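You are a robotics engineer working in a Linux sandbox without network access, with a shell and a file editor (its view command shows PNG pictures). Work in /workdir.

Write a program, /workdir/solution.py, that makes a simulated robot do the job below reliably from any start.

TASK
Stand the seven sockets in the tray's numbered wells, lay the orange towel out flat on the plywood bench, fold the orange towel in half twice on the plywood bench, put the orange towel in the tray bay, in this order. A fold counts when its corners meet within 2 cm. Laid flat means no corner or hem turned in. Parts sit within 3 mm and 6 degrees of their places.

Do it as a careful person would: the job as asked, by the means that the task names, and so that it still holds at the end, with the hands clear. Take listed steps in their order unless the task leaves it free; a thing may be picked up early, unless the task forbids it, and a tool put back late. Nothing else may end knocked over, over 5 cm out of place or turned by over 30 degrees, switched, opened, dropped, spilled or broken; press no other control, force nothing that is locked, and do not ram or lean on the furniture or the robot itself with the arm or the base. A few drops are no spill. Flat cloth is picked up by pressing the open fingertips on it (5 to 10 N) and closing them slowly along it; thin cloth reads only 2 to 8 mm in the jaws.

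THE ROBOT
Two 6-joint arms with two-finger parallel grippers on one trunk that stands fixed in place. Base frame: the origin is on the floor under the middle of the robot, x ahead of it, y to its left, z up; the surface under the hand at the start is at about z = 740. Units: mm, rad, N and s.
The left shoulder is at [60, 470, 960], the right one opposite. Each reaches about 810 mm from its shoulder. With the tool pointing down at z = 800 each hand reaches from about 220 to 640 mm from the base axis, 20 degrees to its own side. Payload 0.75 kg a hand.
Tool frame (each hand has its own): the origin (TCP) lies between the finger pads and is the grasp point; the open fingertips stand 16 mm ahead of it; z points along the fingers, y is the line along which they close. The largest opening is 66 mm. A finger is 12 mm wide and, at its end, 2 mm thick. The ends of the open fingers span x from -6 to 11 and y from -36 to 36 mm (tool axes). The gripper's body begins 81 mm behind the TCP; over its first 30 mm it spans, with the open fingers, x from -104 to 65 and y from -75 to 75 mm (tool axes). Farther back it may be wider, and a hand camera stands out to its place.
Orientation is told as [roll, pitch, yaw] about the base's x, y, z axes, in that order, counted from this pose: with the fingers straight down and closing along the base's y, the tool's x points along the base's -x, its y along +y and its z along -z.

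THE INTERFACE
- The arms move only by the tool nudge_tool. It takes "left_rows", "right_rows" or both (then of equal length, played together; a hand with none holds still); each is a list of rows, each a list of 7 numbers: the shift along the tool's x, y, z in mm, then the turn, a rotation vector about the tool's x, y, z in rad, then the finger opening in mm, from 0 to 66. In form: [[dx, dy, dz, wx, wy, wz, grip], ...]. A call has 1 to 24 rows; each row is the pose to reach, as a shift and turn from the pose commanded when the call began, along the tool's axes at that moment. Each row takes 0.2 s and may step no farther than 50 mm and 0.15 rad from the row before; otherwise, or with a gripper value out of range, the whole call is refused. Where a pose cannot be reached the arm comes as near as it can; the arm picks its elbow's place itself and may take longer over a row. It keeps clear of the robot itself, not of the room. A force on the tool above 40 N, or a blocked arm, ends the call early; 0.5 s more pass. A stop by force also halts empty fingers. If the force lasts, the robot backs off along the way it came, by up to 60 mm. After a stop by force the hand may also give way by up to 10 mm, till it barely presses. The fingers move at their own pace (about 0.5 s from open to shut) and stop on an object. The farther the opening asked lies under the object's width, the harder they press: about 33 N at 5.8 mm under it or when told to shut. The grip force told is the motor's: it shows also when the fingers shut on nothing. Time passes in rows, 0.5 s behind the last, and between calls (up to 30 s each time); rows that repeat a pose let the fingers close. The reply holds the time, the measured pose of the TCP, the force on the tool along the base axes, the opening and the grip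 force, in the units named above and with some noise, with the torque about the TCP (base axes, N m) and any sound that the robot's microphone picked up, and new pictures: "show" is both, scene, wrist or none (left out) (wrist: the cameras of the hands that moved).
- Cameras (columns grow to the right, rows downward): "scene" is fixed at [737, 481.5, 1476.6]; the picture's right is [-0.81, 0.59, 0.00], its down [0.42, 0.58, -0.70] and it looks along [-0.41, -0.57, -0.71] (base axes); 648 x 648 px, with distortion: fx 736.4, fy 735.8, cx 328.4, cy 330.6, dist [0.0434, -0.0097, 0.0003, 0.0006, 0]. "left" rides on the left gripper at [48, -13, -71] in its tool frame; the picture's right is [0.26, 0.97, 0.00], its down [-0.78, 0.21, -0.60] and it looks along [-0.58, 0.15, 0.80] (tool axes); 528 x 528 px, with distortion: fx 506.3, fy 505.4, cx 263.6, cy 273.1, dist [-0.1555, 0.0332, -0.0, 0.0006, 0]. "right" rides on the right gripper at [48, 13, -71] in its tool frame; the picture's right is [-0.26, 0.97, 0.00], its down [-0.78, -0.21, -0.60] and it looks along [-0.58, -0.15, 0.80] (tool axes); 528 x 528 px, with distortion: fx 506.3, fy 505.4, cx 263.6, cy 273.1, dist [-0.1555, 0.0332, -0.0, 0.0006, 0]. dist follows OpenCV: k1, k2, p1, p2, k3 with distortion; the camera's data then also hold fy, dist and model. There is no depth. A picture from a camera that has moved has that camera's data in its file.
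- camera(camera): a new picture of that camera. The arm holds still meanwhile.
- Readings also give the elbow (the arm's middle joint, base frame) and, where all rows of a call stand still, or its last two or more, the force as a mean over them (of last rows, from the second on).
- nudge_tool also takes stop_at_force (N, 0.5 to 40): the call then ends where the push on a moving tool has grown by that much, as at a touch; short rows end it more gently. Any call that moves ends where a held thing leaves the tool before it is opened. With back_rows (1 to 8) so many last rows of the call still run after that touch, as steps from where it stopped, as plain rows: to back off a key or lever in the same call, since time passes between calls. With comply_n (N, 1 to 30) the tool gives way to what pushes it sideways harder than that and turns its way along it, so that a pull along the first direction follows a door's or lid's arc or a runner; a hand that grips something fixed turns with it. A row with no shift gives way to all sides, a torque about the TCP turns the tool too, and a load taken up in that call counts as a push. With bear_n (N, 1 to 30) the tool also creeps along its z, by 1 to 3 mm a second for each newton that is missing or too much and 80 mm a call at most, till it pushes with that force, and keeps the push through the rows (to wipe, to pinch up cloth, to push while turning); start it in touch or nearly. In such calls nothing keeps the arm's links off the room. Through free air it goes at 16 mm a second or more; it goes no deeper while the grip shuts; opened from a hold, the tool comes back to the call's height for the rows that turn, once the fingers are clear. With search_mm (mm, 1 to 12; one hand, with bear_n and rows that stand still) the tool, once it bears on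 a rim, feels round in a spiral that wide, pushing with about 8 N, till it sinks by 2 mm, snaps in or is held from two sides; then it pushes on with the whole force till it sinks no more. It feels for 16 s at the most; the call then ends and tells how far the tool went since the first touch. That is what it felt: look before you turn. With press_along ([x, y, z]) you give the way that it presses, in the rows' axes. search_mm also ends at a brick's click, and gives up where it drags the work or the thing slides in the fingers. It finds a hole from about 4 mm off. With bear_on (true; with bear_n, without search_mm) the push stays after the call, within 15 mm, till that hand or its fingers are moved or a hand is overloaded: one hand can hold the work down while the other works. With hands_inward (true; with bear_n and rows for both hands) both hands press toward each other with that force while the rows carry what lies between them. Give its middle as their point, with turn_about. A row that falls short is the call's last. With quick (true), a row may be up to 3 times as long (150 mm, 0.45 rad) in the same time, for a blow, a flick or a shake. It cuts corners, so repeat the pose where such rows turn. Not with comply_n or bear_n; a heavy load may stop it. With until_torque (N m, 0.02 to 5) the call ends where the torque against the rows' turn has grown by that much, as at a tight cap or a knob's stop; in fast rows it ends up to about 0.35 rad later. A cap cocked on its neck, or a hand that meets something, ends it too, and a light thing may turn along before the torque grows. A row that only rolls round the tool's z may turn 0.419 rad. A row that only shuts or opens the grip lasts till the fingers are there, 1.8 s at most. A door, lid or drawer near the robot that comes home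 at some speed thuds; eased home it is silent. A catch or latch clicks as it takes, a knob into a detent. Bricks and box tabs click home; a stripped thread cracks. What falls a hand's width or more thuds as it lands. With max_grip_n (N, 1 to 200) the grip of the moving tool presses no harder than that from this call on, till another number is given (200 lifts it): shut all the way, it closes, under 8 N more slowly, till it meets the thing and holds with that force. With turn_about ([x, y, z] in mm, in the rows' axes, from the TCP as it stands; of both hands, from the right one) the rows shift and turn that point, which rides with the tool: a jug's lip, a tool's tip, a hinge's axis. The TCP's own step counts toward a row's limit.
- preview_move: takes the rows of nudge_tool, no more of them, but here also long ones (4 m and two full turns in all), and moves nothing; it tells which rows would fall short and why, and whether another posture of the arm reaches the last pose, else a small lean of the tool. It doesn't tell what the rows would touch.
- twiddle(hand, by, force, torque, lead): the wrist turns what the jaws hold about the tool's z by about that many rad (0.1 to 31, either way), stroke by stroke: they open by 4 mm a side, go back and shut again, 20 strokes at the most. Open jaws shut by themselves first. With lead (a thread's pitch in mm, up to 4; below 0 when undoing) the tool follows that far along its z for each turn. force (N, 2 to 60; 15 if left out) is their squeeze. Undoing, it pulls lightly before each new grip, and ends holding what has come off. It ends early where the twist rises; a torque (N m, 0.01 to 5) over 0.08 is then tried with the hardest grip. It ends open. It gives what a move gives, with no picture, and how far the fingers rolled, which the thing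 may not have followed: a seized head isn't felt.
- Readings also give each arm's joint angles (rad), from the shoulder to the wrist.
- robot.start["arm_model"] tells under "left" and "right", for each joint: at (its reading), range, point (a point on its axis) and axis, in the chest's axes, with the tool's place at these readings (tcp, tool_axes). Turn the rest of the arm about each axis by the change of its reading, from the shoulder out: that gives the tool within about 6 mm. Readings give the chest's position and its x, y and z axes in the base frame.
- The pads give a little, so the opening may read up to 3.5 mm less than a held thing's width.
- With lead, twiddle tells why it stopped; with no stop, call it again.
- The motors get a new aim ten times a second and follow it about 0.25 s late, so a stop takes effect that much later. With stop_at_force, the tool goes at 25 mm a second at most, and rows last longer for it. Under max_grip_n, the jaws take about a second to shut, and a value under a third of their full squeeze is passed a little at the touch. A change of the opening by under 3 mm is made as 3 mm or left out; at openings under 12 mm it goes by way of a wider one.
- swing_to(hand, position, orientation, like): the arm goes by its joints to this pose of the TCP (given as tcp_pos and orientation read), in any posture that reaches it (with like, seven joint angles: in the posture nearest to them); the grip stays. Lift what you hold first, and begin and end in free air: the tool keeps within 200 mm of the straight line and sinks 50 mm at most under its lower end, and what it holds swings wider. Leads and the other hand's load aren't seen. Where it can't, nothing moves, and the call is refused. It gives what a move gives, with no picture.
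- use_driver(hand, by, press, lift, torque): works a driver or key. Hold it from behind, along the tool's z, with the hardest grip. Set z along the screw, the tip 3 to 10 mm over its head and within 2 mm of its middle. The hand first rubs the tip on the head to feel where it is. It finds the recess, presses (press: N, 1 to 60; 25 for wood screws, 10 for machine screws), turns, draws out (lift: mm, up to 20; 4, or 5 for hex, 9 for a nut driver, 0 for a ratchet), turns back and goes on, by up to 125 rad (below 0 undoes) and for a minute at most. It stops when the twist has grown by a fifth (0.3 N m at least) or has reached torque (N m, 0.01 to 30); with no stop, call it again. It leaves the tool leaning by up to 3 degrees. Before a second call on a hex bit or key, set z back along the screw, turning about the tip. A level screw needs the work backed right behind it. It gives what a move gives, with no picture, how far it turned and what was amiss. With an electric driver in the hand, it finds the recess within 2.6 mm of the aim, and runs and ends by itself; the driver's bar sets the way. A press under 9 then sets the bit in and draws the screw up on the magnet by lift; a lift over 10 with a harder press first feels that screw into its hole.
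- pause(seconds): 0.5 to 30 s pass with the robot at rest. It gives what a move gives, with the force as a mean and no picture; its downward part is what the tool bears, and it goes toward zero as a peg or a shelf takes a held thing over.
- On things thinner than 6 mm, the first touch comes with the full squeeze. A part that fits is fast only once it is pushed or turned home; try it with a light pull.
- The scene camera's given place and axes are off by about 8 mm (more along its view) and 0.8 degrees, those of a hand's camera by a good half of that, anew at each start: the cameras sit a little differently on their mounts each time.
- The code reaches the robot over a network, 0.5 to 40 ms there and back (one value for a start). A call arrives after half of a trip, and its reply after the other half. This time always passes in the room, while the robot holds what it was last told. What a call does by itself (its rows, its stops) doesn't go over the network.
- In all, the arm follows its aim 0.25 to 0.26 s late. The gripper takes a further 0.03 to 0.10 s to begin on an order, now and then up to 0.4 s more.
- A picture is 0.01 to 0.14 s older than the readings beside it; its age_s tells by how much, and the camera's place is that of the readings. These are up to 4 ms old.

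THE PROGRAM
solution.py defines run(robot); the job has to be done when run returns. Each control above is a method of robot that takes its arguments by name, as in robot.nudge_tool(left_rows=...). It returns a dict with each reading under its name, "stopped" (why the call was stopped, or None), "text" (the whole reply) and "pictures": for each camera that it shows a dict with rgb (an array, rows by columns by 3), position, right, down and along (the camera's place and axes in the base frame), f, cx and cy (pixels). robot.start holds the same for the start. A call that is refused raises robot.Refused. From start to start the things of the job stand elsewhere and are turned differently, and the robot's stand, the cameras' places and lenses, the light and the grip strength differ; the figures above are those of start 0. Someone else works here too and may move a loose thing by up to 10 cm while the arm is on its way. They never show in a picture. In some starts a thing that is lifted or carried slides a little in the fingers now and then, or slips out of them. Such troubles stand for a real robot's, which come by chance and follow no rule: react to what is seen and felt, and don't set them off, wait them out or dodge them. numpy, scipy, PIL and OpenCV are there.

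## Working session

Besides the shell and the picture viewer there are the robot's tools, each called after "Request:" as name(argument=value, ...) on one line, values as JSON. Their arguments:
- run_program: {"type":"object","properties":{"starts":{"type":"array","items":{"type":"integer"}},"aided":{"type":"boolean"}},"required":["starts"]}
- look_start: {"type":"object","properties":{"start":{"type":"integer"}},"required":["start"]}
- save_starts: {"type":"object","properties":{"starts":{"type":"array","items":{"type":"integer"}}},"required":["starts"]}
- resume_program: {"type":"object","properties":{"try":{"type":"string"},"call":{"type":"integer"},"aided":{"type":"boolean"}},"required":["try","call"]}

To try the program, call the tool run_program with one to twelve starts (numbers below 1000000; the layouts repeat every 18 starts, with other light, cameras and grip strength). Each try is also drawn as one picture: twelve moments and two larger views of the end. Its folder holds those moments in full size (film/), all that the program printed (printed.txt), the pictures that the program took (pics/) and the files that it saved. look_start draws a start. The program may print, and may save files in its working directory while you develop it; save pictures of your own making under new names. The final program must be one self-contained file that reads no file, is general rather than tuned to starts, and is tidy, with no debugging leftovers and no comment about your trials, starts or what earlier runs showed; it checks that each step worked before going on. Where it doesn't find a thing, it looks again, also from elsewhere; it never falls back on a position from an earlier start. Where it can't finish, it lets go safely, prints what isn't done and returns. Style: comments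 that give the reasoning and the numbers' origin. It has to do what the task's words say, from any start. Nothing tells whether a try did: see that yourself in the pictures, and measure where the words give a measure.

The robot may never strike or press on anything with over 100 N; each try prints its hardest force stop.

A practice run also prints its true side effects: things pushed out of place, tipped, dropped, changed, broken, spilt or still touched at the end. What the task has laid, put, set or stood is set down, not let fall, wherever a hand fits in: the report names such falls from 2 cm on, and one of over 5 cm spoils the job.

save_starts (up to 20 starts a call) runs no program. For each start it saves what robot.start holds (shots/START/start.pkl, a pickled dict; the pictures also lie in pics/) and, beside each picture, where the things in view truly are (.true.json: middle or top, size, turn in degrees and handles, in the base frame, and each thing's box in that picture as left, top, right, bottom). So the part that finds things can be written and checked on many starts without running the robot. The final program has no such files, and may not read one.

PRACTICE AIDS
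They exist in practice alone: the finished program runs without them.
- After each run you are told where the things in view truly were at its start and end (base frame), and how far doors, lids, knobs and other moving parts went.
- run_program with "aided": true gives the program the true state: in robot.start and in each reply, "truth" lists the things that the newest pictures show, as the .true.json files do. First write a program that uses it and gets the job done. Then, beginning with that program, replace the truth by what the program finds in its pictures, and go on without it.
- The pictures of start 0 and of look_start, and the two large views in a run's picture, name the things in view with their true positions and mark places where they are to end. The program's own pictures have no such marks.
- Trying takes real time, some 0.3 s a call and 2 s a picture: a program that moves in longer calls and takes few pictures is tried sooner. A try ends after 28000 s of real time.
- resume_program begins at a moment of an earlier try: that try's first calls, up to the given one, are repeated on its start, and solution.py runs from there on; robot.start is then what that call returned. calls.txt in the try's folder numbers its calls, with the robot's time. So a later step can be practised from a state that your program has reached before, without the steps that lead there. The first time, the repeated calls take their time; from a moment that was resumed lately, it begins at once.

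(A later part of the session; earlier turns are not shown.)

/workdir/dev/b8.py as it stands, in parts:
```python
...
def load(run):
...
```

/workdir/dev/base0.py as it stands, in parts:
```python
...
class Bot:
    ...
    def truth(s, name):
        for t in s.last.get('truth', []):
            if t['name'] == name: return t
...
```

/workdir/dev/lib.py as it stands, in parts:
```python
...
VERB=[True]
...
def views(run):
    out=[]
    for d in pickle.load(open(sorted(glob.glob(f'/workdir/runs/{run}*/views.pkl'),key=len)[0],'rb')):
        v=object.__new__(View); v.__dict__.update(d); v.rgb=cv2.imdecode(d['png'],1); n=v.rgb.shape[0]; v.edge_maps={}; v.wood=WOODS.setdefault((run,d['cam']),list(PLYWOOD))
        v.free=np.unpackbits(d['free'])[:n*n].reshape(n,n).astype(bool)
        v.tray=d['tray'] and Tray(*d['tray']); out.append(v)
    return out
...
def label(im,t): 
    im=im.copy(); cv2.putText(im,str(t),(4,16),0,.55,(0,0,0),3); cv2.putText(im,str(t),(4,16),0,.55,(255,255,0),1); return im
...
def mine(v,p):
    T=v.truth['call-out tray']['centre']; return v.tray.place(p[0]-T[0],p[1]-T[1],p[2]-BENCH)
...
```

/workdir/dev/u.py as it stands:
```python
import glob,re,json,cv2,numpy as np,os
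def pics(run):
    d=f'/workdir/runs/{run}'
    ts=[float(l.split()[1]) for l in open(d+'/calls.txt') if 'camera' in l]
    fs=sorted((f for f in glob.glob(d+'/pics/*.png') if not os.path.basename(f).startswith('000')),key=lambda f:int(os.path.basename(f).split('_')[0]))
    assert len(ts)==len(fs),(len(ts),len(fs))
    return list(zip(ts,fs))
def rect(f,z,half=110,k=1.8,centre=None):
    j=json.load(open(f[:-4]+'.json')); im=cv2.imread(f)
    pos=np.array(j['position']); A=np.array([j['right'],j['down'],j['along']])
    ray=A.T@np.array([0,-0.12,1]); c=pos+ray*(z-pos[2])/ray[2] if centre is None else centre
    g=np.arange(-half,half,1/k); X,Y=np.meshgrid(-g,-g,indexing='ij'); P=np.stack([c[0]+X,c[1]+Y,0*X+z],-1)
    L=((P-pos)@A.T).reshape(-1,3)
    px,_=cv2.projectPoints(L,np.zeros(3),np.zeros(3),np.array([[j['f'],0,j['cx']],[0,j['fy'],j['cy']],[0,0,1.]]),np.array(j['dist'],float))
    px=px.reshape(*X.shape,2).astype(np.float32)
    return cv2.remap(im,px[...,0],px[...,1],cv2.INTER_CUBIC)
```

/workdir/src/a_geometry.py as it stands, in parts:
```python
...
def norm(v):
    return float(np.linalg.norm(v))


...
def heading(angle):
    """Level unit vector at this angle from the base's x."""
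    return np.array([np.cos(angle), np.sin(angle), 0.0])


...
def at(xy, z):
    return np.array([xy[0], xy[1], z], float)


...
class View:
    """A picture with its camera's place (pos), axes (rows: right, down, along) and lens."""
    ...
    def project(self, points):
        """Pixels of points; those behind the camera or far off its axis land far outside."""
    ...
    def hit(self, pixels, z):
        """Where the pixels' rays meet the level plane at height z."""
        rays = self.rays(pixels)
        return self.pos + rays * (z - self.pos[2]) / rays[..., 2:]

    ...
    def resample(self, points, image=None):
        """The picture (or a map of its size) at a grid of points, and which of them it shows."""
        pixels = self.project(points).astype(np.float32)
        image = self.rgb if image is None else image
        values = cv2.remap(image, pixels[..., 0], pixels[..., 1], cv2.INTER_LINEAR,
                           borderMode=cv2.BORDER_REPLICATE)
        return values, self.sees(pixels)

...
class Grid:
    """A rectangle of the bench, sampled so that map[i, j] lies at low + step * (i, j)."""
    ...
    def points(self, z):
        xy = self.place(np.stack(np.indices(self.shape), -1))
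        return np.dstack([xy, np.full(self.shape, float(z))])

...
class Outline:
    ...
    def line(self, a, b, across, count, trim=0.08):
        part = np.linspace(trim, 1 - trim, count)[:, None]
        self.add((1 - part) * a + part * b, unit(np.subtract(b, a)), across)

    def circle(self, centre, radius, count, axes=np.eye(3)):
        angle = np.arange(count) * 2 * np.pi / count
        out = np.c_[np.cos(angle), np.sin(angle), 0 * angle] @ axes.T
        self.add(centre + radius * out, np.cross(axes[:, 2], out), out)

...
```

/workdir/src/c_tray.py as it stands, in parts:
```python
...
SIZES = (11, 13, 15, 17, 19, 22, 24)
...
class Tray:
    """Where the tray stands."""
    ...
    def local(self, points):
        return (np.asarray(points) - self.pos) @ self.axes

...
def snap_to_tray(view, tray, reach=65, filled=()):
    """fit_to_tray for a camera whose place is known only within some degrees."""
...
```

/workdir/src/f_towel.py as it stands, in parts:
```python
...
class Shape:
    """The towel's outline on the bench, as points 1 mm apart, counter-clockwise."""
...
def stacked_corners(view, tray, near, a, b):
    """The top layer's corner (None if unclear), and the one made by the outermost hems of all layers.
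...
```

View /tmp/o.png

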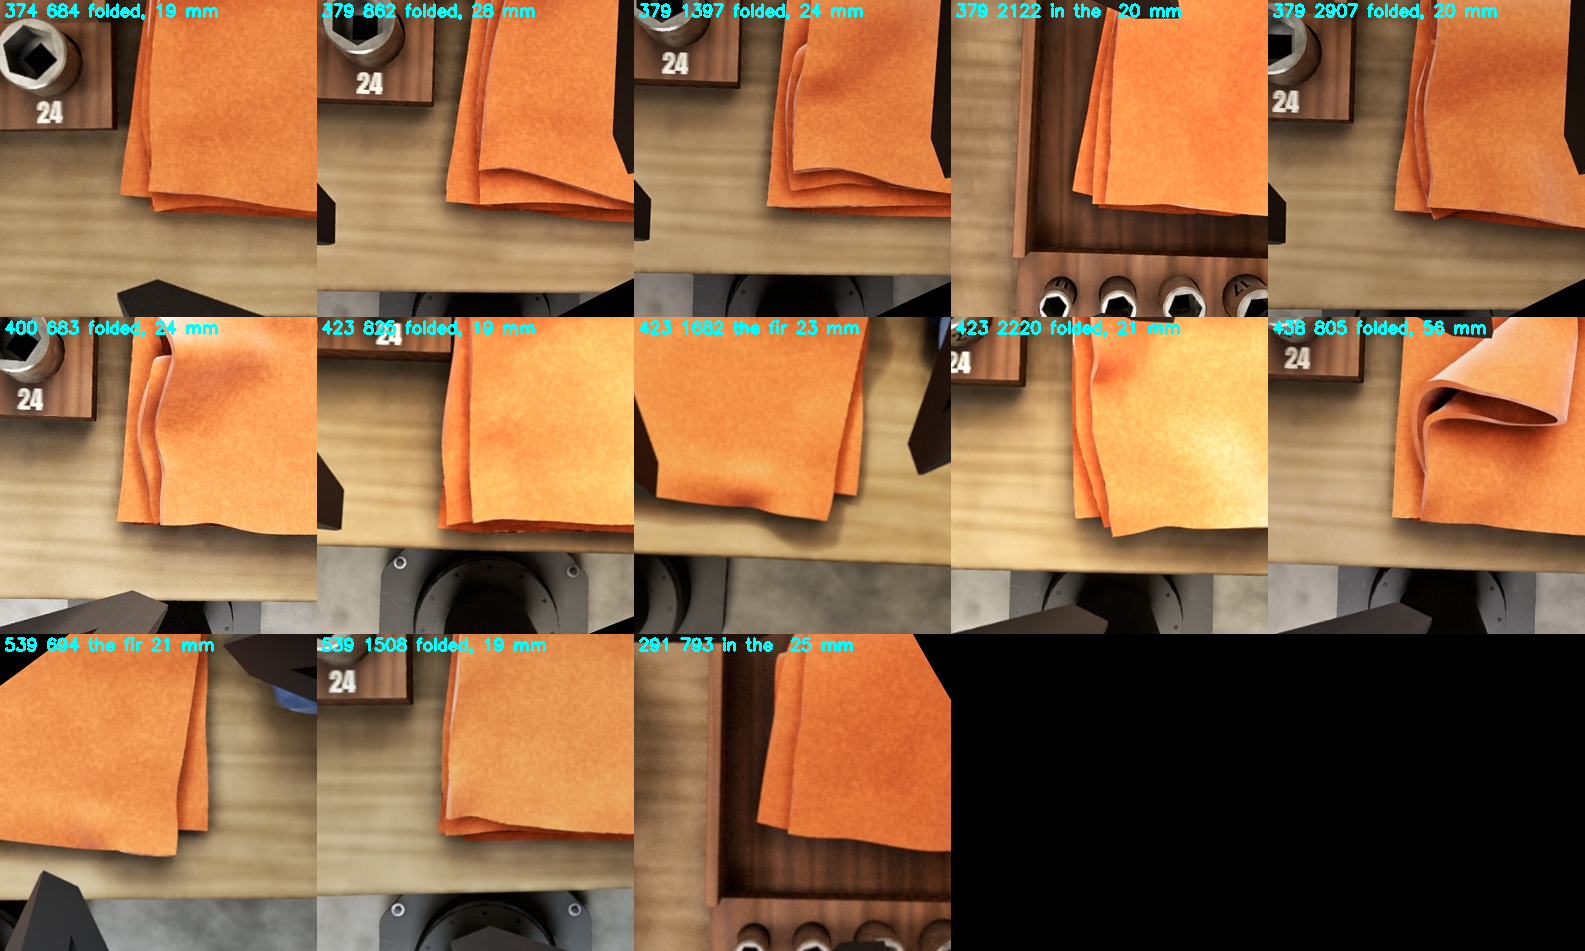

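```bash
cd /workdir/dev && cat > u2.py <<'E'
from u import *
TY={223:23,247:73,267:73,270:123,317:123,329:173,344:173,374:173,379:223,400:223,423:223,291:123,438:223,458:123,478:123,498:123,520:123,539:173}
def centre(f,z=764):
    j=json.load(open(f[:-4]+'.json')); pos=np.array(j['position']); A=np.array([j['right'],j['down'],j['along']]); ray=A.T@np.array([0,-0.12,1]); return pos+ray*(z-pos[2])/ray[2],pos
out=[]
for run in sorted(glob.glob('/workdir/runs/06[45]*')):
    run=run.split('/')[-1]; s=int(run.split('start')[1]); P=pics(run)
    for (t,f),(t2,f2) in zip(P,P[1:]):
        c,pos=centre(f); c2,pos2=centre(f2)
        if t>450 and t2-t>20 and np.linalg.norm(pos-c)<300 and abs(c2[1]-TY[s])<80 and c[1]<TY[s]-130: out.append((TY[s],s,t,f))
ims=[]
for ty,s,t,f in sorted(out):
    im=rect(f,764,66,2.0); 
    for k in range(0,264,20): cv2.line(im,(k,258),(k,264),(255,255,255),1)
    cv2.putText(im,f'y{ty} {s} {t:.0f}',(4,16),0,.55,(255,255,0),2); ims.append(im)
while len(ims)%6: ims.append(ims[0]*0)
cv2.imwrite('/tmp/o.png',np.vstack([np.hstack(ims[i:i+6]) for i in range(0,len(ims),6)]))
E
python3 u2.py; python3 r5.py 063 "f1 drawn,hem over,hem laid,al pinched,al missed,st pinched,st over,st laid,bay seen,al seen,al start,f1 start" | grep "==\|f2\|packet" | cut -c1-170
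```

```text
== 063_start162
#379 f2 pinched lo[[62,23,3],[65,435,11]] up[[64,21,16],[79,439,35]] tip[[107,430,4]] g[4.8]
#384 f2 over lo[[63,18,3],[74,51,49]] up[[64,16,16],[71,27,52]] tip[[105,39,29]] g[4.2]
#387 f2 laid lo[[63,18,3],[65,25,29]] up[[63,16,9],[63,8,19]]
#394 packet seen top [66,24] outer [64,7] est [[64,18],[66,15],[64,7],[66,24]] SPREAD 17
#657 f2 pinched lo[[58,28,11],[66,456,18]] up[[61,25,16],[59,448,24]] tip[[100,438,4]] g[6.3]
#662 f2 over lo[[57,27,10],[62,41,52]] up[[61,24,15],[53,29,37]] tip[[99,43,30]] g[4.3]
#665 f2 laid lo[[58,26,4],[52,29,22]] up[[62,23,8],[53,21,13]]
#672 packet seen top [53,31] outer [52,22] est [[59,23],[62,22],[52,22],[53,31]] SPREAD 12
== 063_start163
#381 f2 pinched lo[[31,38,4],[57,445,25]] up[[25,31,13],[62,442,39]] tip[[95,445,6]] g[7.2]
#386 f2 over lo[[31,36,3],[34,66,27]] up[[25,29,9],[27,53,35]] tip[[71,56,30]] g[4.3]
#389 f2 laid lo[[31,36,3],[31,43,22]] up[[25,30,8],[27,33,20]]
#397 packet seen top [37,47] outer [29,34] est [[29,36],[29,34],[35,34],[37,47]] SPREAD 14
#746 f2 pinched lo[[10,16,3],[31,423,12]] up[[9,15,12],[49,419,38]] tip[[76,427,5]] g[6.6]
#751 f2 over lo[[11,14,3],[15,57,32]] up[[9,13,9],[14,21,30]] tip[[51,41,31]] g[4.3]
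#754 f2 laid lo[[10,14,3],[11,31,21]] up[[9,13,9],[9,7,18]]
#762 packet seen top [17,34] outer [12,10] est [[12,17],[12,17],[14,10],[17,34]] SPREAD 24
== 063_start164
#521 f2 pinched lo[[34,41,4],[58,465,22]] up[[36,30,16],[55,458,27]] tip[[92,444,6]] g[7.6]
#526 f2 over lo[[34,37,4],[37,49,38]] up[[37,27,16],[32,54,27]] tip[[75,48,31]] g[4.2]
#529 f2 laid lo[[34,37,3],[34,42,28]] up[[36,26,9],[31,48,14]]
#536 packet seen top [34,39] outer [35,27] est [[36,32],[38,27],[35,27],[35,39]] SPREAD 23
#773 f2 pinched lo[[41,38,8],[53,471,13]] up[[41,32,13],[46,459,25]] tip[[87,446,6]] g[7.2]
#778 f2 over lo[[41,34,5],[59,76,47]] up[[42,27,10],[42,37,21]] tip[[81,50,31]] g[4.2]
#781 f2 laid lo[[41,34,3],[44,46,32]] up[[42,27,8],[41,34,15]]
#788 packet seen top [43,43] outer [42,27] est [[42,31],[42,27],[46,27],[43,43]] SPREAD 19
== 063_start173
#425 f2 pinched lo[[48,38,3],[65,455,20]] up[[48,30,17],[65,456,34]] tip[[95,443,1]] g[6.8]
#430 f2 over lo[[47,33,3],[54,44,42]] up[[48,26,16],[49,29,47]] tip[[89,45,30]] g[4.4]
#433 f2 laid lo[[47,34,3],[53,30,20]] up[[47,26,8],[43,18,14]]
#440 packet seen top [54,29] outer [43,18] est [[50,28],[50,21],[43,18],[54,29]] SPREAD 16
== 063_start175
#355 f2 pinched lo[[50,37,3],[67,466,22]] up[[49,31,12],[64,462,26]] tip[[102,447,3]] g[8.9]
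#360 f2 over lo[[50,32,3],[54,48,56]] up[[50,26,9],[47,32,42]] tip[[91,48,30]] g[4.3]
#363 f2 laid lo[[50,32,3],[44,33,20]] up[[50,26,8],[45,19,17]]
#370 packet seen top [42,34] outer [44,20] est [[51,31],[52,26],[44,20],[44,34]] SPREAD 14
#602 f2 pinched lo[[39,44,4],[66,473,19]] up[[39,38,20],[61,470,23]] tip[[99,453,4]] g[6.2]
#607 f2 over lo[[38,40,4],[44,47,48]] up[[38,34,19],[38,42,46]] tip[[82,49,29]] g[4.3]
#610 f2 laid lo[[39,40,3],[38,36,22]] up[[35,34,10],[34,29,16]]
#617 packet seen top [40,38] outer [33,31] est [[37,36],[41,31],[33,31],[40,38]] SPREAD 12
```

View /tmp/o.png

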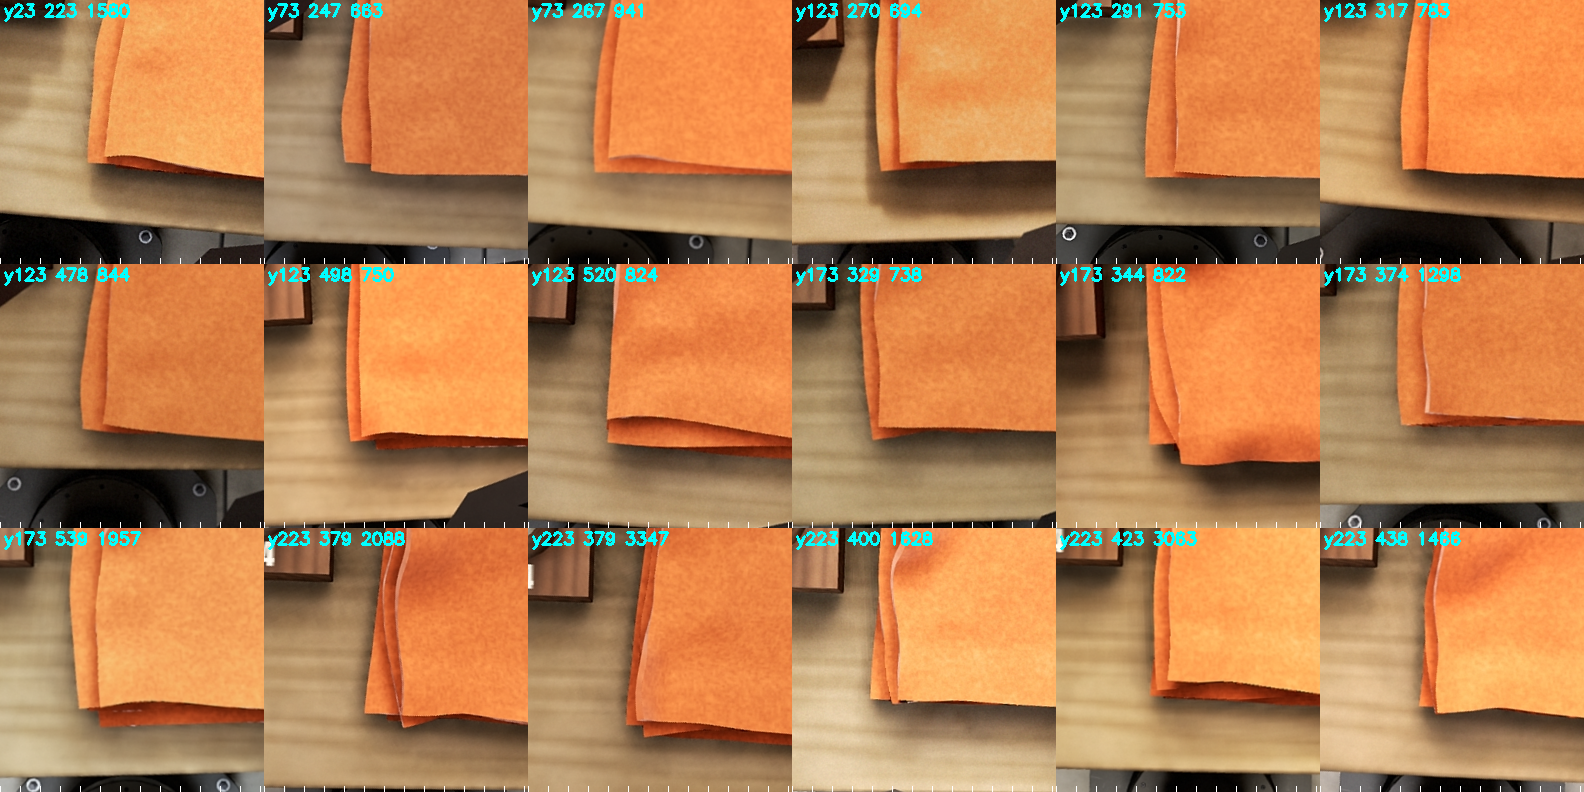

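```bash
cd /workdir/dev && cat > r7.py <<'E'
import pickle, glob, sys, numpy as np
I=lambda a: str(np.round(np.array(a,float)).astype(int).tolist()).replace(' ','')
LAY={7:23,13:73,15:73,5:173,2:173,14:173,17:173,1:223,4:223,6:223,9:223}
rows=[]
for f in sorted(glob.glob('/workdir/runs/0[456]*/rec.pkl')):
    R=pickle.load(open(f,'rb')); name=f.split('/')[-2]; s=int(name.split('start')[1]); ty=LAY.get(s%18,123); st={}
    for r in R:
        n=r['note']; st[n]=r
        if n=='packet seen' and 'f2 over' in st and r['idx']:
            ix=r['idx']; T=r['T']; o=st['f2 over']; b,l2,l3,top=T[[ix['lower'][0],ix['upper'][0],ix['upper'][1],ix['lower'][1]]]
            A=o['axes'][1] if 'axes' in o else np.eye(3); z=A[:,2]
            tip=o['tips'][1]; p=st['f2 pinched']; S=st['f2 start']['T']
            rows.append((ty,name,f"z {np.round(z,2)} tip{I(tip)} goal{I(o.get('goal',[0]))} pair-pair {I(((l3+top)-(b+l2))[:2]/2)} tail {I((l3+top)[:2]/2-tip[:2])} inset {I(p['tips'][1][:2]-S[[ix['upper'][1],ix['lower'][1]],:2].mean(0))} l2-b {I((l2-b)[:2])} top-l3 {I((top-l3)[:2])}"))
for r in sorted(rows): print(*r)
E
python3 r7.py | tail -60; cat ../src/b_arm.py | sed -n 1,130p
```

```text
23 048_start133 z [-0.01 -0.56 -0.83] tip[92,40,29] goal[93,41,0] pair-pair [6,-7] tail [-41,-22] inset [50,-13] l2-b [1,-5] top-l3 [6,13]
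23 049_start151 z [-0.   -0.47 -0.88] tip[92,39,29] goal[92,38,0] pair-pair [-9,-3] tail [-47,-16] inset [44,-14] l2-b [9,-6] top-l3 [7,7]
23 049_start169 z [ 0.03 -0.46 -0.89] tip[67,51,30] goal[67,51,0] pair-pair [-4,-2] tail [-42,-17] inset [42,-19] l2-b [-13,4] top-l3 [0,19]
73 047_start105 z [ 0.04 -0.39 -0.92] tip[34,51,28] goal[33,50,0] pair-pair [-3,-2] tail [-46,-10] inset [38,-21] l2-b [25,-10] top-l3 [-9,9]
73 048_start121 z [ 0.02 -0.42 -0.91] tip[71,37,29] goal[70,36,0] pair-pair [8,-5] tail [-45,-23] inset [59,-11] l2-b [17,-10] top-l3 [4,12]
73 048_start121 z [-0.01 -0.41 -0.91] tip[89,31,30] goal[89,31,0] pair-pair [5,-1] tail [-43,-18] inset [58,-5] l2-b [9,-2] top-l3 [7,3]
73 049_start141 z [ 0.03 -0.47 -0.88] tip[72,52,30] goal[73,50,0] pair-pair [-3,-5] tail [-42,-23] inset [41,-17] l2-b [2,-1] top-l3 [5,15]
73 049_start141 z [ 0.03 -0.47 -0.88] tip[83,44,29] goal[82,43,0] pair-pair [3,-4] tail [-42,-16] inset [41,-16] l2-b [4,-7] top-l3 [1,12]
73 063_start175 z [ 0.01 -0.46 -0.89] tip[91,48,30] goal[91,47,0] pair-pair [-5,-3] tail [-46,-22] inset [48,-15] l2-b [0,-6] top-l3 [-1,14]
73 063_start175 z [ 0.02 -0.46 -0.89] tip[82,49,29] goal[81,49,0] pair-pair [-1,-4] tail [-46,-16] inset [49,-14] l2-b [-4,-6] top-l3 [4,7]
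123 047_start93 z [ 0.02 -0.1  -0.99] tip[30,46,27] goal[29,44,0] pair-pair [6,-2] tail [-41,-21] inset [44,-19] l2-b [10,-10] top-l3 [-8,18]
123 049_start137 z [ 0.16 -0.45 -0.88] tip[76,42,30] goal[75,43,0] pair-pair [4,-8] tail [-42,-20] inset [51,-15] l2-b [4,-4] top-l3 [5,19]
123 049_start137 z [ 0.21 -0.45 -0.87] tip[92,43,29] goal[92,45,0] pair-pair [3,-4] tail [-40,-15] inset [43,-13] l2-b [6,-11] top-l3 [18,5]
123 063_start162 z [ 0.05 -0.46 -0.88] tip[99,43,30] goal[99,43,0] pair-pair [-8,0] tail [-46,-18] inset [47,-16] l2-b [4,-3] top-l3 [-1,8]
123 063_start162 z [ 0.11 -0.46 -0.88] tip[105,39,29] goal[105,40,0] pair-pair [1,0] tail [-41,-23] inset [50,-17] l2-b [0,-2] top-l3 [2,17]
123 063_start173 z [ 0.21 -0.45 -0.87] tip[89,45,30] goal[88,45,0] pair-pair [1,-6] tail [-41,-21] inset [45,-15] l2-b [0,-8] top-l3 [10,12]
173 047_start104 z [ 0.01 -0.1  -0.99] tip[29,48,34] goal[27,47,0] pair-pair [2,-2] tail [-48,-15] inset [49,-20] l2-b [4,-8] top-l3 [-10,14]
173 048_start113 z [ 0.45 -0.39 -0.81] tip[111,39,30] goal[110,39,0] pair-pair [1,4] tail [-47,-16] inset [52,-13] l2-b [6,-6] top-l3 [4,8]
173 048_start113 z [ 0.61 -0.45 -0.65] tip[93,42,29] goal[93,43,0] pair-pair [12,9] tail [-37,-5] inset [47,-16] l2-b [-2,5] top-l3 [16,5]
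173 048_start125 z [ 0.65 -0.41 -0.64] tip[84,50,29] goal[83,50,0] pair-pair [2,0] tail [-47,-14] inset [52,-17] l2-b [10,-4] top-l3 [4,12]
173 049_start146 z [ 0.52 -0.39 -0.76] tip[85,45,27] goal[87,46,0] pair-pair [-2,2] tail [-42,-16] inset [49,-19] l2-b [4,-8] top-l3 [3,12]
173 049_start146 z [ 0.55 -0.37 -0.74] tip[75,35,29] goal[75,35,0] pair-pair [-3,2] tail [-46,-14] inset [48,-14] l2-b [5,-11] top-l3 [6,6]
173 063_start164 z [ 0.45 -0.41 -0.79] tip[75,48,31] goal[74,48,0] pair-pair [-2,14] tail [-43,-3] inset [45,-20] l2-b [2,-11] top-l3 [3,-6]
173 063_start164 z [ 0.49 -0.41 -0.77] tip[81,50,31] goal[79,49,0] pair-pair [1,10] tail [-38,-10] inset [43,-17] l2-b [1,-7] top-l3 [3,12]
223 047_start91 z [ 0.    0.12 -0.99] tip[43,50,35] goal[44,49,0] pair-pair [1,28] tail [-36,-32] inset [52,-12] l2-b [6,14] top-l3 [-16,13]
223 048_start112 z [ 0.59 -0.24 -0.77] tip[99,42,29] goal[99,40,0] pair-pair [10,14] tail [-35,-2] inset [44,-12] l2-b [7,-7] top-l3 [8,8]
223 048_start112 z [ 0.64 -0.24 -0.73] tip[100,36,30] goal[101,37,0] pair-pair [9,7] tail [-36,-4] inset [44,-10] l2-b [11,-8] top-l3 [10,-1]
223 049_start148 z [ 0.09 -0.22 -0.97] tip[22,51,28] goal[21,50,0] pair-pair [-2,-1] tail [-46,-12] inset [41,-25] l2-b [8,-15] top-l3 [-2,17]
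223 063_start163 z [ 0.36 -0.21 -0.91] tip[51,41,31] goal[51,42,0] pair-pair [0,5] tail [-41,-22] inset [53,-17] l2-b [-1,-1] top-l3 [2,24]
223 063_start163 z [ 0.6  -0.31 -0.74] tip[71,56,30] goal[69,55,0] pair-pair [1,5] tail [-42,-18] inset [54,-17] l2-b [-6,-6] top-l3 [4,10]
# ======================================================================================
# The arms
# ======================================================================================

# Tool axes (columns) in the frame of the last link, whose x runs along the fingers.
LINK_TO_TOOL = np.array([[0.0, 0, 1], [0, 1, 0], [-1, 0, 0]])
X_AXIS, Y_AXIS = np.eye(3)[:2]
ROW_MM, ROW_RAD, ROWS = 46.0, 0.135, 24     # a little under nudge_tool's limits

# What lies between the readings and the truth, with the spread to be expected of each.
# Shoulder and elbow are nearly true; the degrees that the tool is off come from the wrist.
JOINTS, TOOL_SHIFT, BASE_SHIFT, CAMERA_TURN = slice(0, 6), slice(6, 9), slice(9, 12), slice(12, 15)
ERROR_SPREAD = np.r_[[0.01] * 3, [0.04] * 3, [5.0] * 3, 3.0, 3.0, 6.0, [0.007] * 3]


def finger_points(opening):
    """Points on the two fingers, which taper to their tips (tool axes; measured in pictures)."""
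    return np.array([[(x * (5.4 + 0.19 * s), side * (opening / 2 + y * (2.5 + 0.45 * s)), TIP - s)
                      for s in range(0, 71, 5) for x in (-1, 0, 1) for y in (0, 0.5, 1)] for side in (-1, 1)])


class Arm:
    """One arm's kinematics, calibration and last command.

    Poses are (position, axes) of the TCP. A read pose is one as the motors tell it; all
    other poses are true ones, in the frame that the calibration shares between the cameras.
    """

    def __init__(self, name, start):
        self.name = name
        self.side = 1 if name == "left" else -1
        model = start["arm_model"][name]
        shoulder, elbow, wrist = (np.array(model["point"][j]) for j in (1, 3, 5))
        self.shoulder = np.array(start["chest position"]) + shoulder @ np.array(start["chest axes"])
        self.upper, self.fore, self.hand = norm(elbow - shoulder), norm(wrist - elbow), norm(model["tcp"] - wrist)
        self.errors = np.zeros(len(ERROR_SPREAD))
        self.note(start)
        self.command = self.read
        self.grip = OPEN
        self.wood = list(PLYWOOD)       # as this hand's camera last saw it
        # The camera's given mount, and its place as the fingertips in its pictures tell it.
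        view = View(start["pictures"][name])
        self.mount_pos = self.read[1].T @ (view.pos - self.read[0])
        self.mount_axes = view.axes @ self.read[1]
        self.camera_pos = self.mount_pos.copy()

    def note(self, reply):
        def field(key):
            return reply[f"{self.name}_{key}"]
        axes = Rotation.from_euler("xyz", field("orientation")).as_matrix() @ FINGERS_DOWN
        self.read = (np.array(field("tcp_pos"), float), axes)
        self.gap = float(field("finger_gap"))
        self.force = np.array(field("ft_force"), float)

    def angles(self, pos, axes):
        """Swing, rise of upper arm and forearm, and the wrist's roll, bend and spin."""
        wrist = pos - self.hand * axes[:, 2] - self.shoulder
        span = min(norm(wrist), self.upper + self.fore - 0.01)
        rise = np.arctan2(wrist[2], norm(wrist[:2]))

        def corner(near, far):
            return np.arccos(np.clip((near ** 2 + span ** 2 - far ** 2) / (2 * near * span), -1, 1))
        swing, fore = bearing(wrist), rise - corner(self.fore, self.upper)
        m = (turn(swing * UP) @ turn(-fore * Y_AXIS)).T @ axes @ LINK_TO_TOOL.T
        return np.array([swing, rise + corner(self.upper, self.fore), fore, np.arctan2(m[1, 0], -m[2, 0]),
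                         np.arccos(np.clip(m[0, 0], -1, 1)), np.arctan2(m[0, 1], m[0, 2])])

    def forward(self, angles):
        swing, upper, fore, roll, bend, spin = angles
        out = self.upper * np.cos(upper) + self.fore * np.cos(fore)
        wrist = out * heading(swing) + (self.upper * np.sin(upper) + self.fore * np.sin(fore)) * UP
        axes = (turn(swing * UP) @ turn(-fore * Y_AXIS) @ turn(roll * X_AXIS) @ turn(bend * Y_AXIS)
                @ turn(spin * X_AXIS) @ LINK_TO_TOOL)
        return self.shoulder + wrist + self.hand * axes[:, 2], axes

    def true_pose(self, read, errors=None):
        errors = self.errors if errors is None else errors
        pos, axes = self.forward(self.angles(*read) + errors[JOINTS])
        return pos + axes @ errors[TOOL_SHIFT] + errors[BASE_SHIFT], axes

    def read_pose(self, pos, axes):
        pos = pos - axes @ self.errors[TOOL_SHIFT] - self.errors[BASE_SHIFT]
        return self.forward(self.angles(pos, axes) - self.errors[JOINTS])

    @property
    def pose(self):
        """Where the tool is."""
        return self.true_pose(self.read)

    @property
    def goal(self):
        """Where the tool is told to be; the soft joints stop some millimetres off it."""
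        return self.true_pose(self.command)

    @property
    def tip(self):
        pos, axes = self.pose
        return pos + TIP * axes[:, 2]

    def calibrated(self, view, errors=None):
        """A picture of this hand's camera, with the camera at its true place."""
        errors = self.errors if errors is None else errors
        axes = view.axes.T @ self.mount_axes
        pos, axes = self.true_pose((view.pos - axes @ self.mount_pos, axes), errors)
        return view.placed(pos + axes @ self.camera_pos, self.mount_axes @ turn(errors[CAMERA_TURN]) @ axes.T)

    def hide_fingers(self, view, opening):
        on_hand = view.placed(self.camera_pos, self.mount_axes)
        for finger in finger_points(opening):
            on_hand.hide(finger, 6)
        view.free = on_hand.free
        return view

    def outward(self, point):
        """Bearing of a point as seen from the shoulder."""
        return bearing(at(point, 0) - self.shoulder)

    def reaches(self, pos, axes, slack=20.0):
        """True if the pose leaves the elbow some slack and the wrist clear of its limits.

        The upper arm stays 0.154 rad over the level at least. The wrist bends by 2.2 rad and
        spins by 3.05 rad at most; nearly straight, its two rolls would swing wildly.
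        """
        span = norm(pos - axes @ (self.errors[TOOL_SHIFT] + self.hand * UP) - self.errors[BASE_SHIFT] - self.shoulder)
        if not 200 < span < self.upper + self.fore - slack:
            return False
        _, upper, _, roll, bend, spin = self.angles(pos, axes)
        return upper > 0.16 + 0.0015 * slack and abs(roll) < 1.3 and 0.25 < bend < 2.05 and abs(spin) < 2.85

    def holding_pose(self, tip, yaw, towards=None, least=0.0, most=1.4, slack=20.0):
```

```bash
cd /workdir && grep -H "STATE bay" runs/063*/log.txt | cut -c1-100 | head -20; python3 - <<'E'
import pickle,glob,numpy as np
for f in sorted(glob.glob('/workdir/runs/0[56]*/rec.pkl')):
    st={}
    for r in pickle.load(open(f,'rb')):
        st[r['note']]=r
        if r['note']=='st laid' and 'st over' in st and 'st pinched' in st:
            T=r['T']; print(f.split('/')[-2], min(st['st pinched']['gaps']), min(st['st over']['gaps']), 'spread', round(np.linalg.norm(T[:,None,:2]-T[:,:2],axis=2).max()), 'bottom short', round(T[np.argsort(T[:,2])[:2],1].max()-T[:,1].min()))
E
grep -n "def snap_to_tray" -A16 src/c_tray.py; grep -n "def look" -A14 src/b_arm.py
```

```text
runs/063_start162/log.txt:[412 670s] STATE bay 0.27 10.20
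runs/063_start162/log.txt:[691 1269s] STATE bay 0.28 10.60
runs/063_start163/log.txt:[416 680s] STATE bay 0.26 11.20
runs/063_start164/log.txt:[554 1035s] STATE bay 0.27 10.30
runs/063_start164/log.txt:[807 1563s] STATE bay 0.26 9.90
runs/063_start173/log.txt:[454 779s] STATE bay 0.27 None
runs/063_start173/log.txt:[475 820s] STATE bay 0.26 8.80
runs/063_start175/log.txt:[389 628s] STATE bay 0.27 8.40
runs/063_start175/log.txt:[635 1160s] STATE bay 0.27 10.10
063_start162 13.0 10.2 spread 18 bottom short 3
063_start162 12.7 10.6 spread 17 bottom short 3
063_start163 12.9 11.2 spread 13 bottom short 7
063_start164 12.2 10.3 spread 15 bottom short 12
063_start164 11.8 9.9 spread 18 bottom short 9
063_start173 10.8 8.8 spread 25 bottom short 25
063_start175 11.3 8.4 spread 31 bottom short 31
063_start175 13.0 10.1 spread 17 bottom short 15
122:def snap_to_tray(view, tray, reach=65, filled=()):
123-    """fit_to_tray for a camera whose place is known only within some degrees."""
124-    yaws, here = tray.yaw + np.radians(np.arange(-10, 10.1, 1.25)), tray.place(WELL_X, 0, TRAY_ROW_TOP)
125-    fits = []
126-    for _, seen, scale in match_row(view, here, reach, yaws, (0.96, 1.0, 1.04), filled):
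127-        back = turn((tray.yaw - seen.yaw) * UP)
128-        guess = view.placed(here + back @ (view.pos - seen.place(WELL_X, 0, TRAY_ROW_TOP)) / scale, view.axes @ back.T)
129-        fits.append(fit_to_tray(guess, tray, (14, 10, 7, 5, 3, 2), [0.06] * 3 + [8.0] * 3, set(SIZES) - set(filled)))
130-    return max(fits, key=lambda fit: fit[2])
131-
132-
133-def tray_as_seen(tray, view, fitted, pivot):
134-    """The tray, moved so that view sees it (best near pivot) as the fitted camera sees it now."""
135-    back = view.axes.T @ fitted.axes
136-    moved = Tray(0, 0, tray.yaw + turn_vector(back)[2])
137-    moved.pos[:2] = (view.pos + back @ (pivot - fitted.pos) - moved.axes @ tray.local(pivot))[:2]
138-    return moved
246:    def look(self, arm):
247-        view = arm.hide_fingers(arm.calibrated(self.picture(arm.name)), arm.gap)
248-        view.wood = arm.wood
249-        return view
250-  #DBG
251:    def look_scene(self):  #DBG
252-        view = self.picture("scene")  #DBG
253-        return view.placed(*self.scene_place) if self.scene_place else view  #DBG
254-
255-
```

```bash
cd /workdir/dev && cat > u3.py <<'E'
from lib import *
import u
VERB[0]=False
END={223:((503,25,1),[[587,-86,756],[582,-85,767],[595,-72,751],[587,-83,751]]),247:((502,74,0),[[462,181,766],[473,195,762],[475,192,755],[469,187,751]]),
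267:((502,73,0),[[471,191,763],[477,187,777],[465,183,755],[476,188,757]]),270:((499,126,1),[[451,233,767],[454,248,762],[463,247,756],[461,244,751]]),
317:((544,123,1),[[490,225,765],[493,239,760],[505,238,755],[497,229,751]]),329:((502,173,0),[[463,279,767],[462,289,761],[470,292,756],[470,284,751]]),
344:((552,173,0),[[493,276,766],[506,289,762],[508,291,756],[500,283,751]]),374:((553,175,0),[[505,291,754],[501,281,752],[506,278,777],[507,294,763]]),
379:((502,223,0),[[448,328,761],[450,326,778],[443,322,751],[453,333,754]]),400:((502,223,0),[[444,319,769],[445,329,761],[446,329,753],[438,310,751]]),
423:((502,223,0),[[450,336,756],[447,333,751],[460,328,772],[460,338,762]]),291:((503,124,0),[[455,228,767],[465,245,761],[464,242,755],[459,234,751]]),
438:((502,223,0),[[451,328,770],[456,339,763],[457,342,756],[457,337,751]]),458:((502,123,0),[[458,239,767],[455,241,760],[459,241,754],[449,230,752]]),
478:((502,124,0),[[458,228,768],[462,243,764],[470,245,755],[465,239,751]]),498:((502,123,0),[[464,235,768],[465,244,762],[466,240,757],[460,242,751]]),
520:((496,130,0),[[469,251,766],[456,252,761],[467,252,753],[456,243,751]]),539:((553,173,0),[[504,280,751],[513,289,754],[517,286,761],[515,279,773]])}
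CASES=[]
for run in sorted(glob.glob('/workdir/runs/06[45]*')):
    run=run.split('/')[-1]; s=int(run.split('start')[1]); (tx,ty,yaw),C=END[s]; C=np.array(C,float); side=-1 if s==223 else 1
    tray=Tray(tx,ty,np.radians(yaw)); best=None
    for t,f in u.pics(run)[-5:]:
        j=json.load(open(f[:-4]+'.json')); j['rgb']=cv2.imread(f)[...,::-1].copy(); v=View(j)
        d=norm(v.pos-C.mean(0))
        if best is None or abs(d-245)<best[0]: best=(abs(d-245),v,f)
    _,v,f=best
    w,_,agree=snap_to_tray(v,tray,65,SIZES)
    CASES.append((s,w if agree>25 else v,tray,C,side,agree,f))
pickle.dump([(s,dict(v.__dict__,edge_maps={}),(t.pos[0],t.pos[1],t.yaw),C,side,a,f) for s,v,t,C,side,a,f in CASES],open('/tmp/bay.pkl','wb'))
ims=[]
for s,v,tray,C,side,a,f in CASES:
    g=np.arange(-50,50,0.38); X,Y=np.meshgrid(-g,-g,indexing='ij'); m=C.mean(0); P=np.stack([m[0]+X,m[1]+Y,0*X+766],-1)
    im=v.resample(P)[0].copy()
    for p in C:
        q=v.hit(v.project(p),766); cv2.circle(im,(int((m[1]-q[1]+50)/0.38),int((m[0]-q[0]+50)/0.38)),2,(0,0,255),-1)
    ims.append(label(im,f'{s} {a}'))
cv2.imwrite('/tmp/o.png',np.vstack([np.hstack(ims[i:i+6]) for i in range(0,18,6)])[...,::-1])
E
time python3 u3.py
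```

```text
real	0m4.795s
user	0m4.548s
sys	0m0.287s
```

View /tmp/o.png

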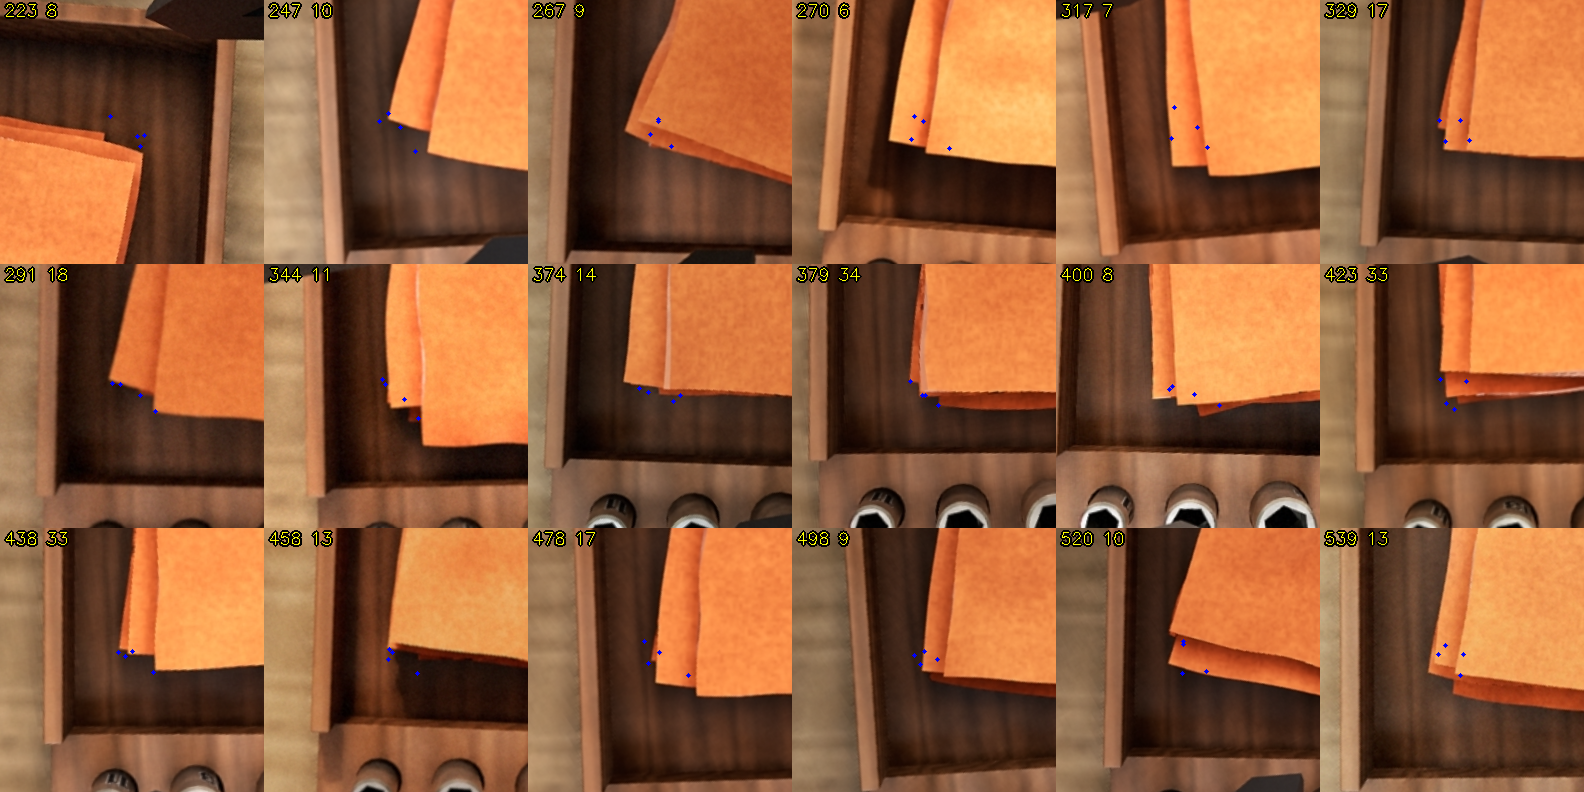

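```bash
cd /workdir/dev && cat > u4.py <<'E'
from lib import *
VERB[0]=False
cases=[]
for s,d,t,C,side,a,f in pickle.load(open('/tmp/bay.pkl','rb')):
    v=object.__new__(View); v.__dict__.update(d); cases.append((s,v,Tray(*t),C,side))
for run in [p.split('/')[-1] for p in sorted(glob.glob('/workdir/runs/063*')+glob.glob('/workdir/runs/049*'))]:
    try: R=pickle.load(open(f'/workdir/runs/{run}/rec.pkl','rb'))
    except Exception: continue
    calls=[r['call'] for r in R if r['note']=='bay seen']
    if not calls: continue
    V=views(run)
    for k in calls:
        v=[v for v in V if v.call<=k and v.cam!='scene'][-1]
        if 'orange towel' not in v.truth: continue
        C=np.array([mine(v,p) for p in v.truth['orange towel']['own_corners']])
        cases.append((run[2:3]+'_'+run[9:],v,v.tray,C,1 if v.tray.local(C.mean(0))[1]>0 else -1))
pickle.dump([(s,dict(v.__dict__,edge_maps={}),(t.pos[0],t.pos[1],t.yaw),C,side) for s,v,t,C,side in cases],open('/tmp/bay2.pkl','wb')); print(len(cases))
E
time python3 u4.py
cat > u5.py <<'E'
from lib import *
VERB[0]=False
def outline_points(view, tray, near):
    grid = Grid(near[:2] - 45, near[:2] + 45, 0.4)
    orange, seen = view.resample(grid.points(near[2]), view.orange(tray))
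    ring = Shape(grid, ndimage.binary_opening(orange > TH, iterations=2)).ring
    back, ahead = (np.roll(ring, k, 0) - ring for k in (K, -K))
    bend = np.arctan2(np.cross(ahead, back)[:, 2], (ahead * back).sum(1)) % (2 * np.pi)
    sharp = (bend == ndimage.minimum_filter1d(bend, 5, mode="wrap")) & (bend < B) & (np.linalg.norm((ring - near)[:, :2], axis=1) < 30)
    return [at(p, near[2]) for p in ring[sharp]], ring, bend[sharp]
TH,K,B=float(sys.argv[1]),int(sys.argv[2]),float(sys.argv[3])
ims=[]
for s,d,t,C,side in pickle.load(open('/tmp/bay2.pkl','rb')):
    v=object.__new__(View); v.__dict__.update(d); tray=Tray(*t); a,b=side*heading(tray.yaw),-side*heading(tray.yaw+np.pi/2)
    m=at(C.mean(0),772); grid=Grid(m[:2]-50,m[:2]+50,0.5); P=grid.points(772); o=v.resample(P,v.orange(tray))[0]>0.4
    near=P[ndimage.binary_opening(o,iterations=3)]; near=near[(near@(a+b)).argmin()]
    top,outer=stacked_corners(v,tray,near,a,b)[:2]
    pts,ring,bends=outline_points(v,tray,outer)
    true=np.linalg.norm(C[:,None,:2]-C[:,:2],axis=2).max()
    if top is None: print(s,'no top',round(true)); continue
    Q=np.array([v.hit(v.project(top),769)]+[v.hit(v.project(p),760) for p in pts if norm(p-top)>3])
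    new=np.linalg.norm(Q[:,None,:2]-Q[:,:2],axis=2).max(); old=np.hypot(max(abs((top-outer)@a),10),(top-outer)@b)
    o2=v.hit(v.project(outer),760); dy=(Q[0]-o2)@b
    print(s,f'true {true:.1f} old {old:.1f} new {new:.1f} dy {dy:.1f} dx {(Q[0]-o2)@a:.1f}',np.round(bends,1))
    g=np.arange(-38,38,0.384); X,Y=np.meshgrid(-g,-g,indexing='ij'); m=outer+12*(a+b); im=v.resample(np.stack([m[0]+X,m[1]+Y,0*X+772],-1))[0].copy()
    px=lambda q:(int((m[1]-q[1]+38)/0.384),int((m[0]-q[0]+38)/0.384))
    for q in ring: cv2.circle(im,px(q),0,(255,255,255),-1)
    for q in pts: cv2.circle(im,px(q),2,(0,0,255),-1)
    cv2.circle(im,px(top),2,(0,255,0),-1); ims.append(label(im,f'{s} {true:.0f}/{new:.0f}'))
while len(ims)%8: ims.append(ims[0]*0)
cv2.imwrite('/tmp/o.png',np.vstack([np.hstack(ims[i:i+8]) for i in range(0,len(ims),8)])[...,::-1])
E
python3 u5.py 0.3 3 2.3
```

```text
34
223 true 18.4 old 10.1 new 19.4 dy 1.0 dx 7.6 [2.1 2.3]
247 true 17.8 old 18.9 new 19.2 dy 16.5 dx -1.4 [2. 2.]
267 true 12.6 old 10.6 new 5.5 dy 4.6 dx 7.1 [2.2]
270 true 18.4 old 17.2 new 14.7 dy 15.3 dx -1.6 [2.]
317 true 19.8 old 16.0 new 13.7 dy 12.9 dx 1.7 [2.]
329 true 14.8 old 15.6 new 14.2 dy 13.5 dx 0.2 [2.2 1.9]
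291 true 19.7 old 19.7 new 20.2 dy 17.9 dx 0.2 [2.1 2. ]
344 true 21.2 old 15.6 new 21.5 dy 13.3 dx -1.2 [2.1 2.  2.2]
374 true 16.0 old 16.4 new 15.7 dy 14.1 dx -0.7 [2.1]
379 true 14.9 old 11.2 new 6.8 dy 5.7 dx 5.7 [2.1 2. ]
400 true 20.6 old 11.7 new 19.6 dy 7.2 dx 6.1 [1.9 1.9 2.2]
423 true 13.9 old 15.0 new 13.7 dy 9.6 dx 13.2 [1.9 2.3]
438 true 15.2 old 16.4 new 14.8 dy 13.8 dx 2.6 [2.2 2. ]
458 true 14.9 old 10.0 new 5.9 dy -0.2 dx 3.8 [2.1 0.8]
478 true 20.8 old 17.6 new 15.1 dy 14.8 dx 0.9 [2.]
498 true 9.1 old 13.5 new 0.0 dy 9.4 dx 3.3 []
520 true 15.3 old 10.6 new 10.9 dy 4.7 dx 10.4 [2.]
539 true 14.3 old 14.5 new 12.6 dy 11.1 dx 8.6 [2.  2.1]
9_137 true 45.8 old 10.2 new 8.2 dy 2.8 dx 10.2 [2.3]
9_137 true 38.8 old 10.0 new 0.0 dy 1.2 dx 1.9 [2.]
9_141 true 39.8 old 21.0 new 16.6 dy 19.3 dx 2.1 [2.]
9_141 true 59.4 old 14.5 new 11.1 dy 11.3 dx -1.4 [2.2 2.3]
9_146 true 23.4 old 11.4 new 23.6 dy 6.4 dx 2.9 [1.9 2.1]
9_146 true 39.8 old 15.2 new 11.4 dy 12.3 dx -0.7 [2.]
9_148 true 21.2 old 21.5 new 20.3 dy 20.5 dx 7.2 [2.1 2. ]
9_169 true 37.2 old 18.8 new 36.0 dy 12.5 dx 15.4 [1.9 2.2 1.9]
3_162 true 18.2 old 19.7 new 17.8 dy 18.0 dx -1.2 [1.9]
3_162 true 17.5 old 12.8 new 11.8 dy 9.1 dx 0.2 [2.1 1.9]
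3_163 true 13.0 old 16.4 new 12.6 dy 13.8 dx 5.0 [2.]
3_164 true 15.0 old 15.2 new 12.4 dy 12.3 dx 1.0 [2.2 1.9]
3_164 true 17.9 old 18.4 new 16.5 dy 16.4 dx -1.2 [2.  2.2]
3_173 true 25.5 old 16.0 new 10.9 dy 13.6 dx 3.0 [2.1]
3_175 true 31.0 old 17.6 new 17.8 dy 15.2 dx -1.8 [2.  2.1]
3_175 true 16.6 old 12.2 new 8.4 dy 7.6 dx -2.6 [2.1]
real	0m13.893s
user	0m12.596s
sys	0m0.788s
```

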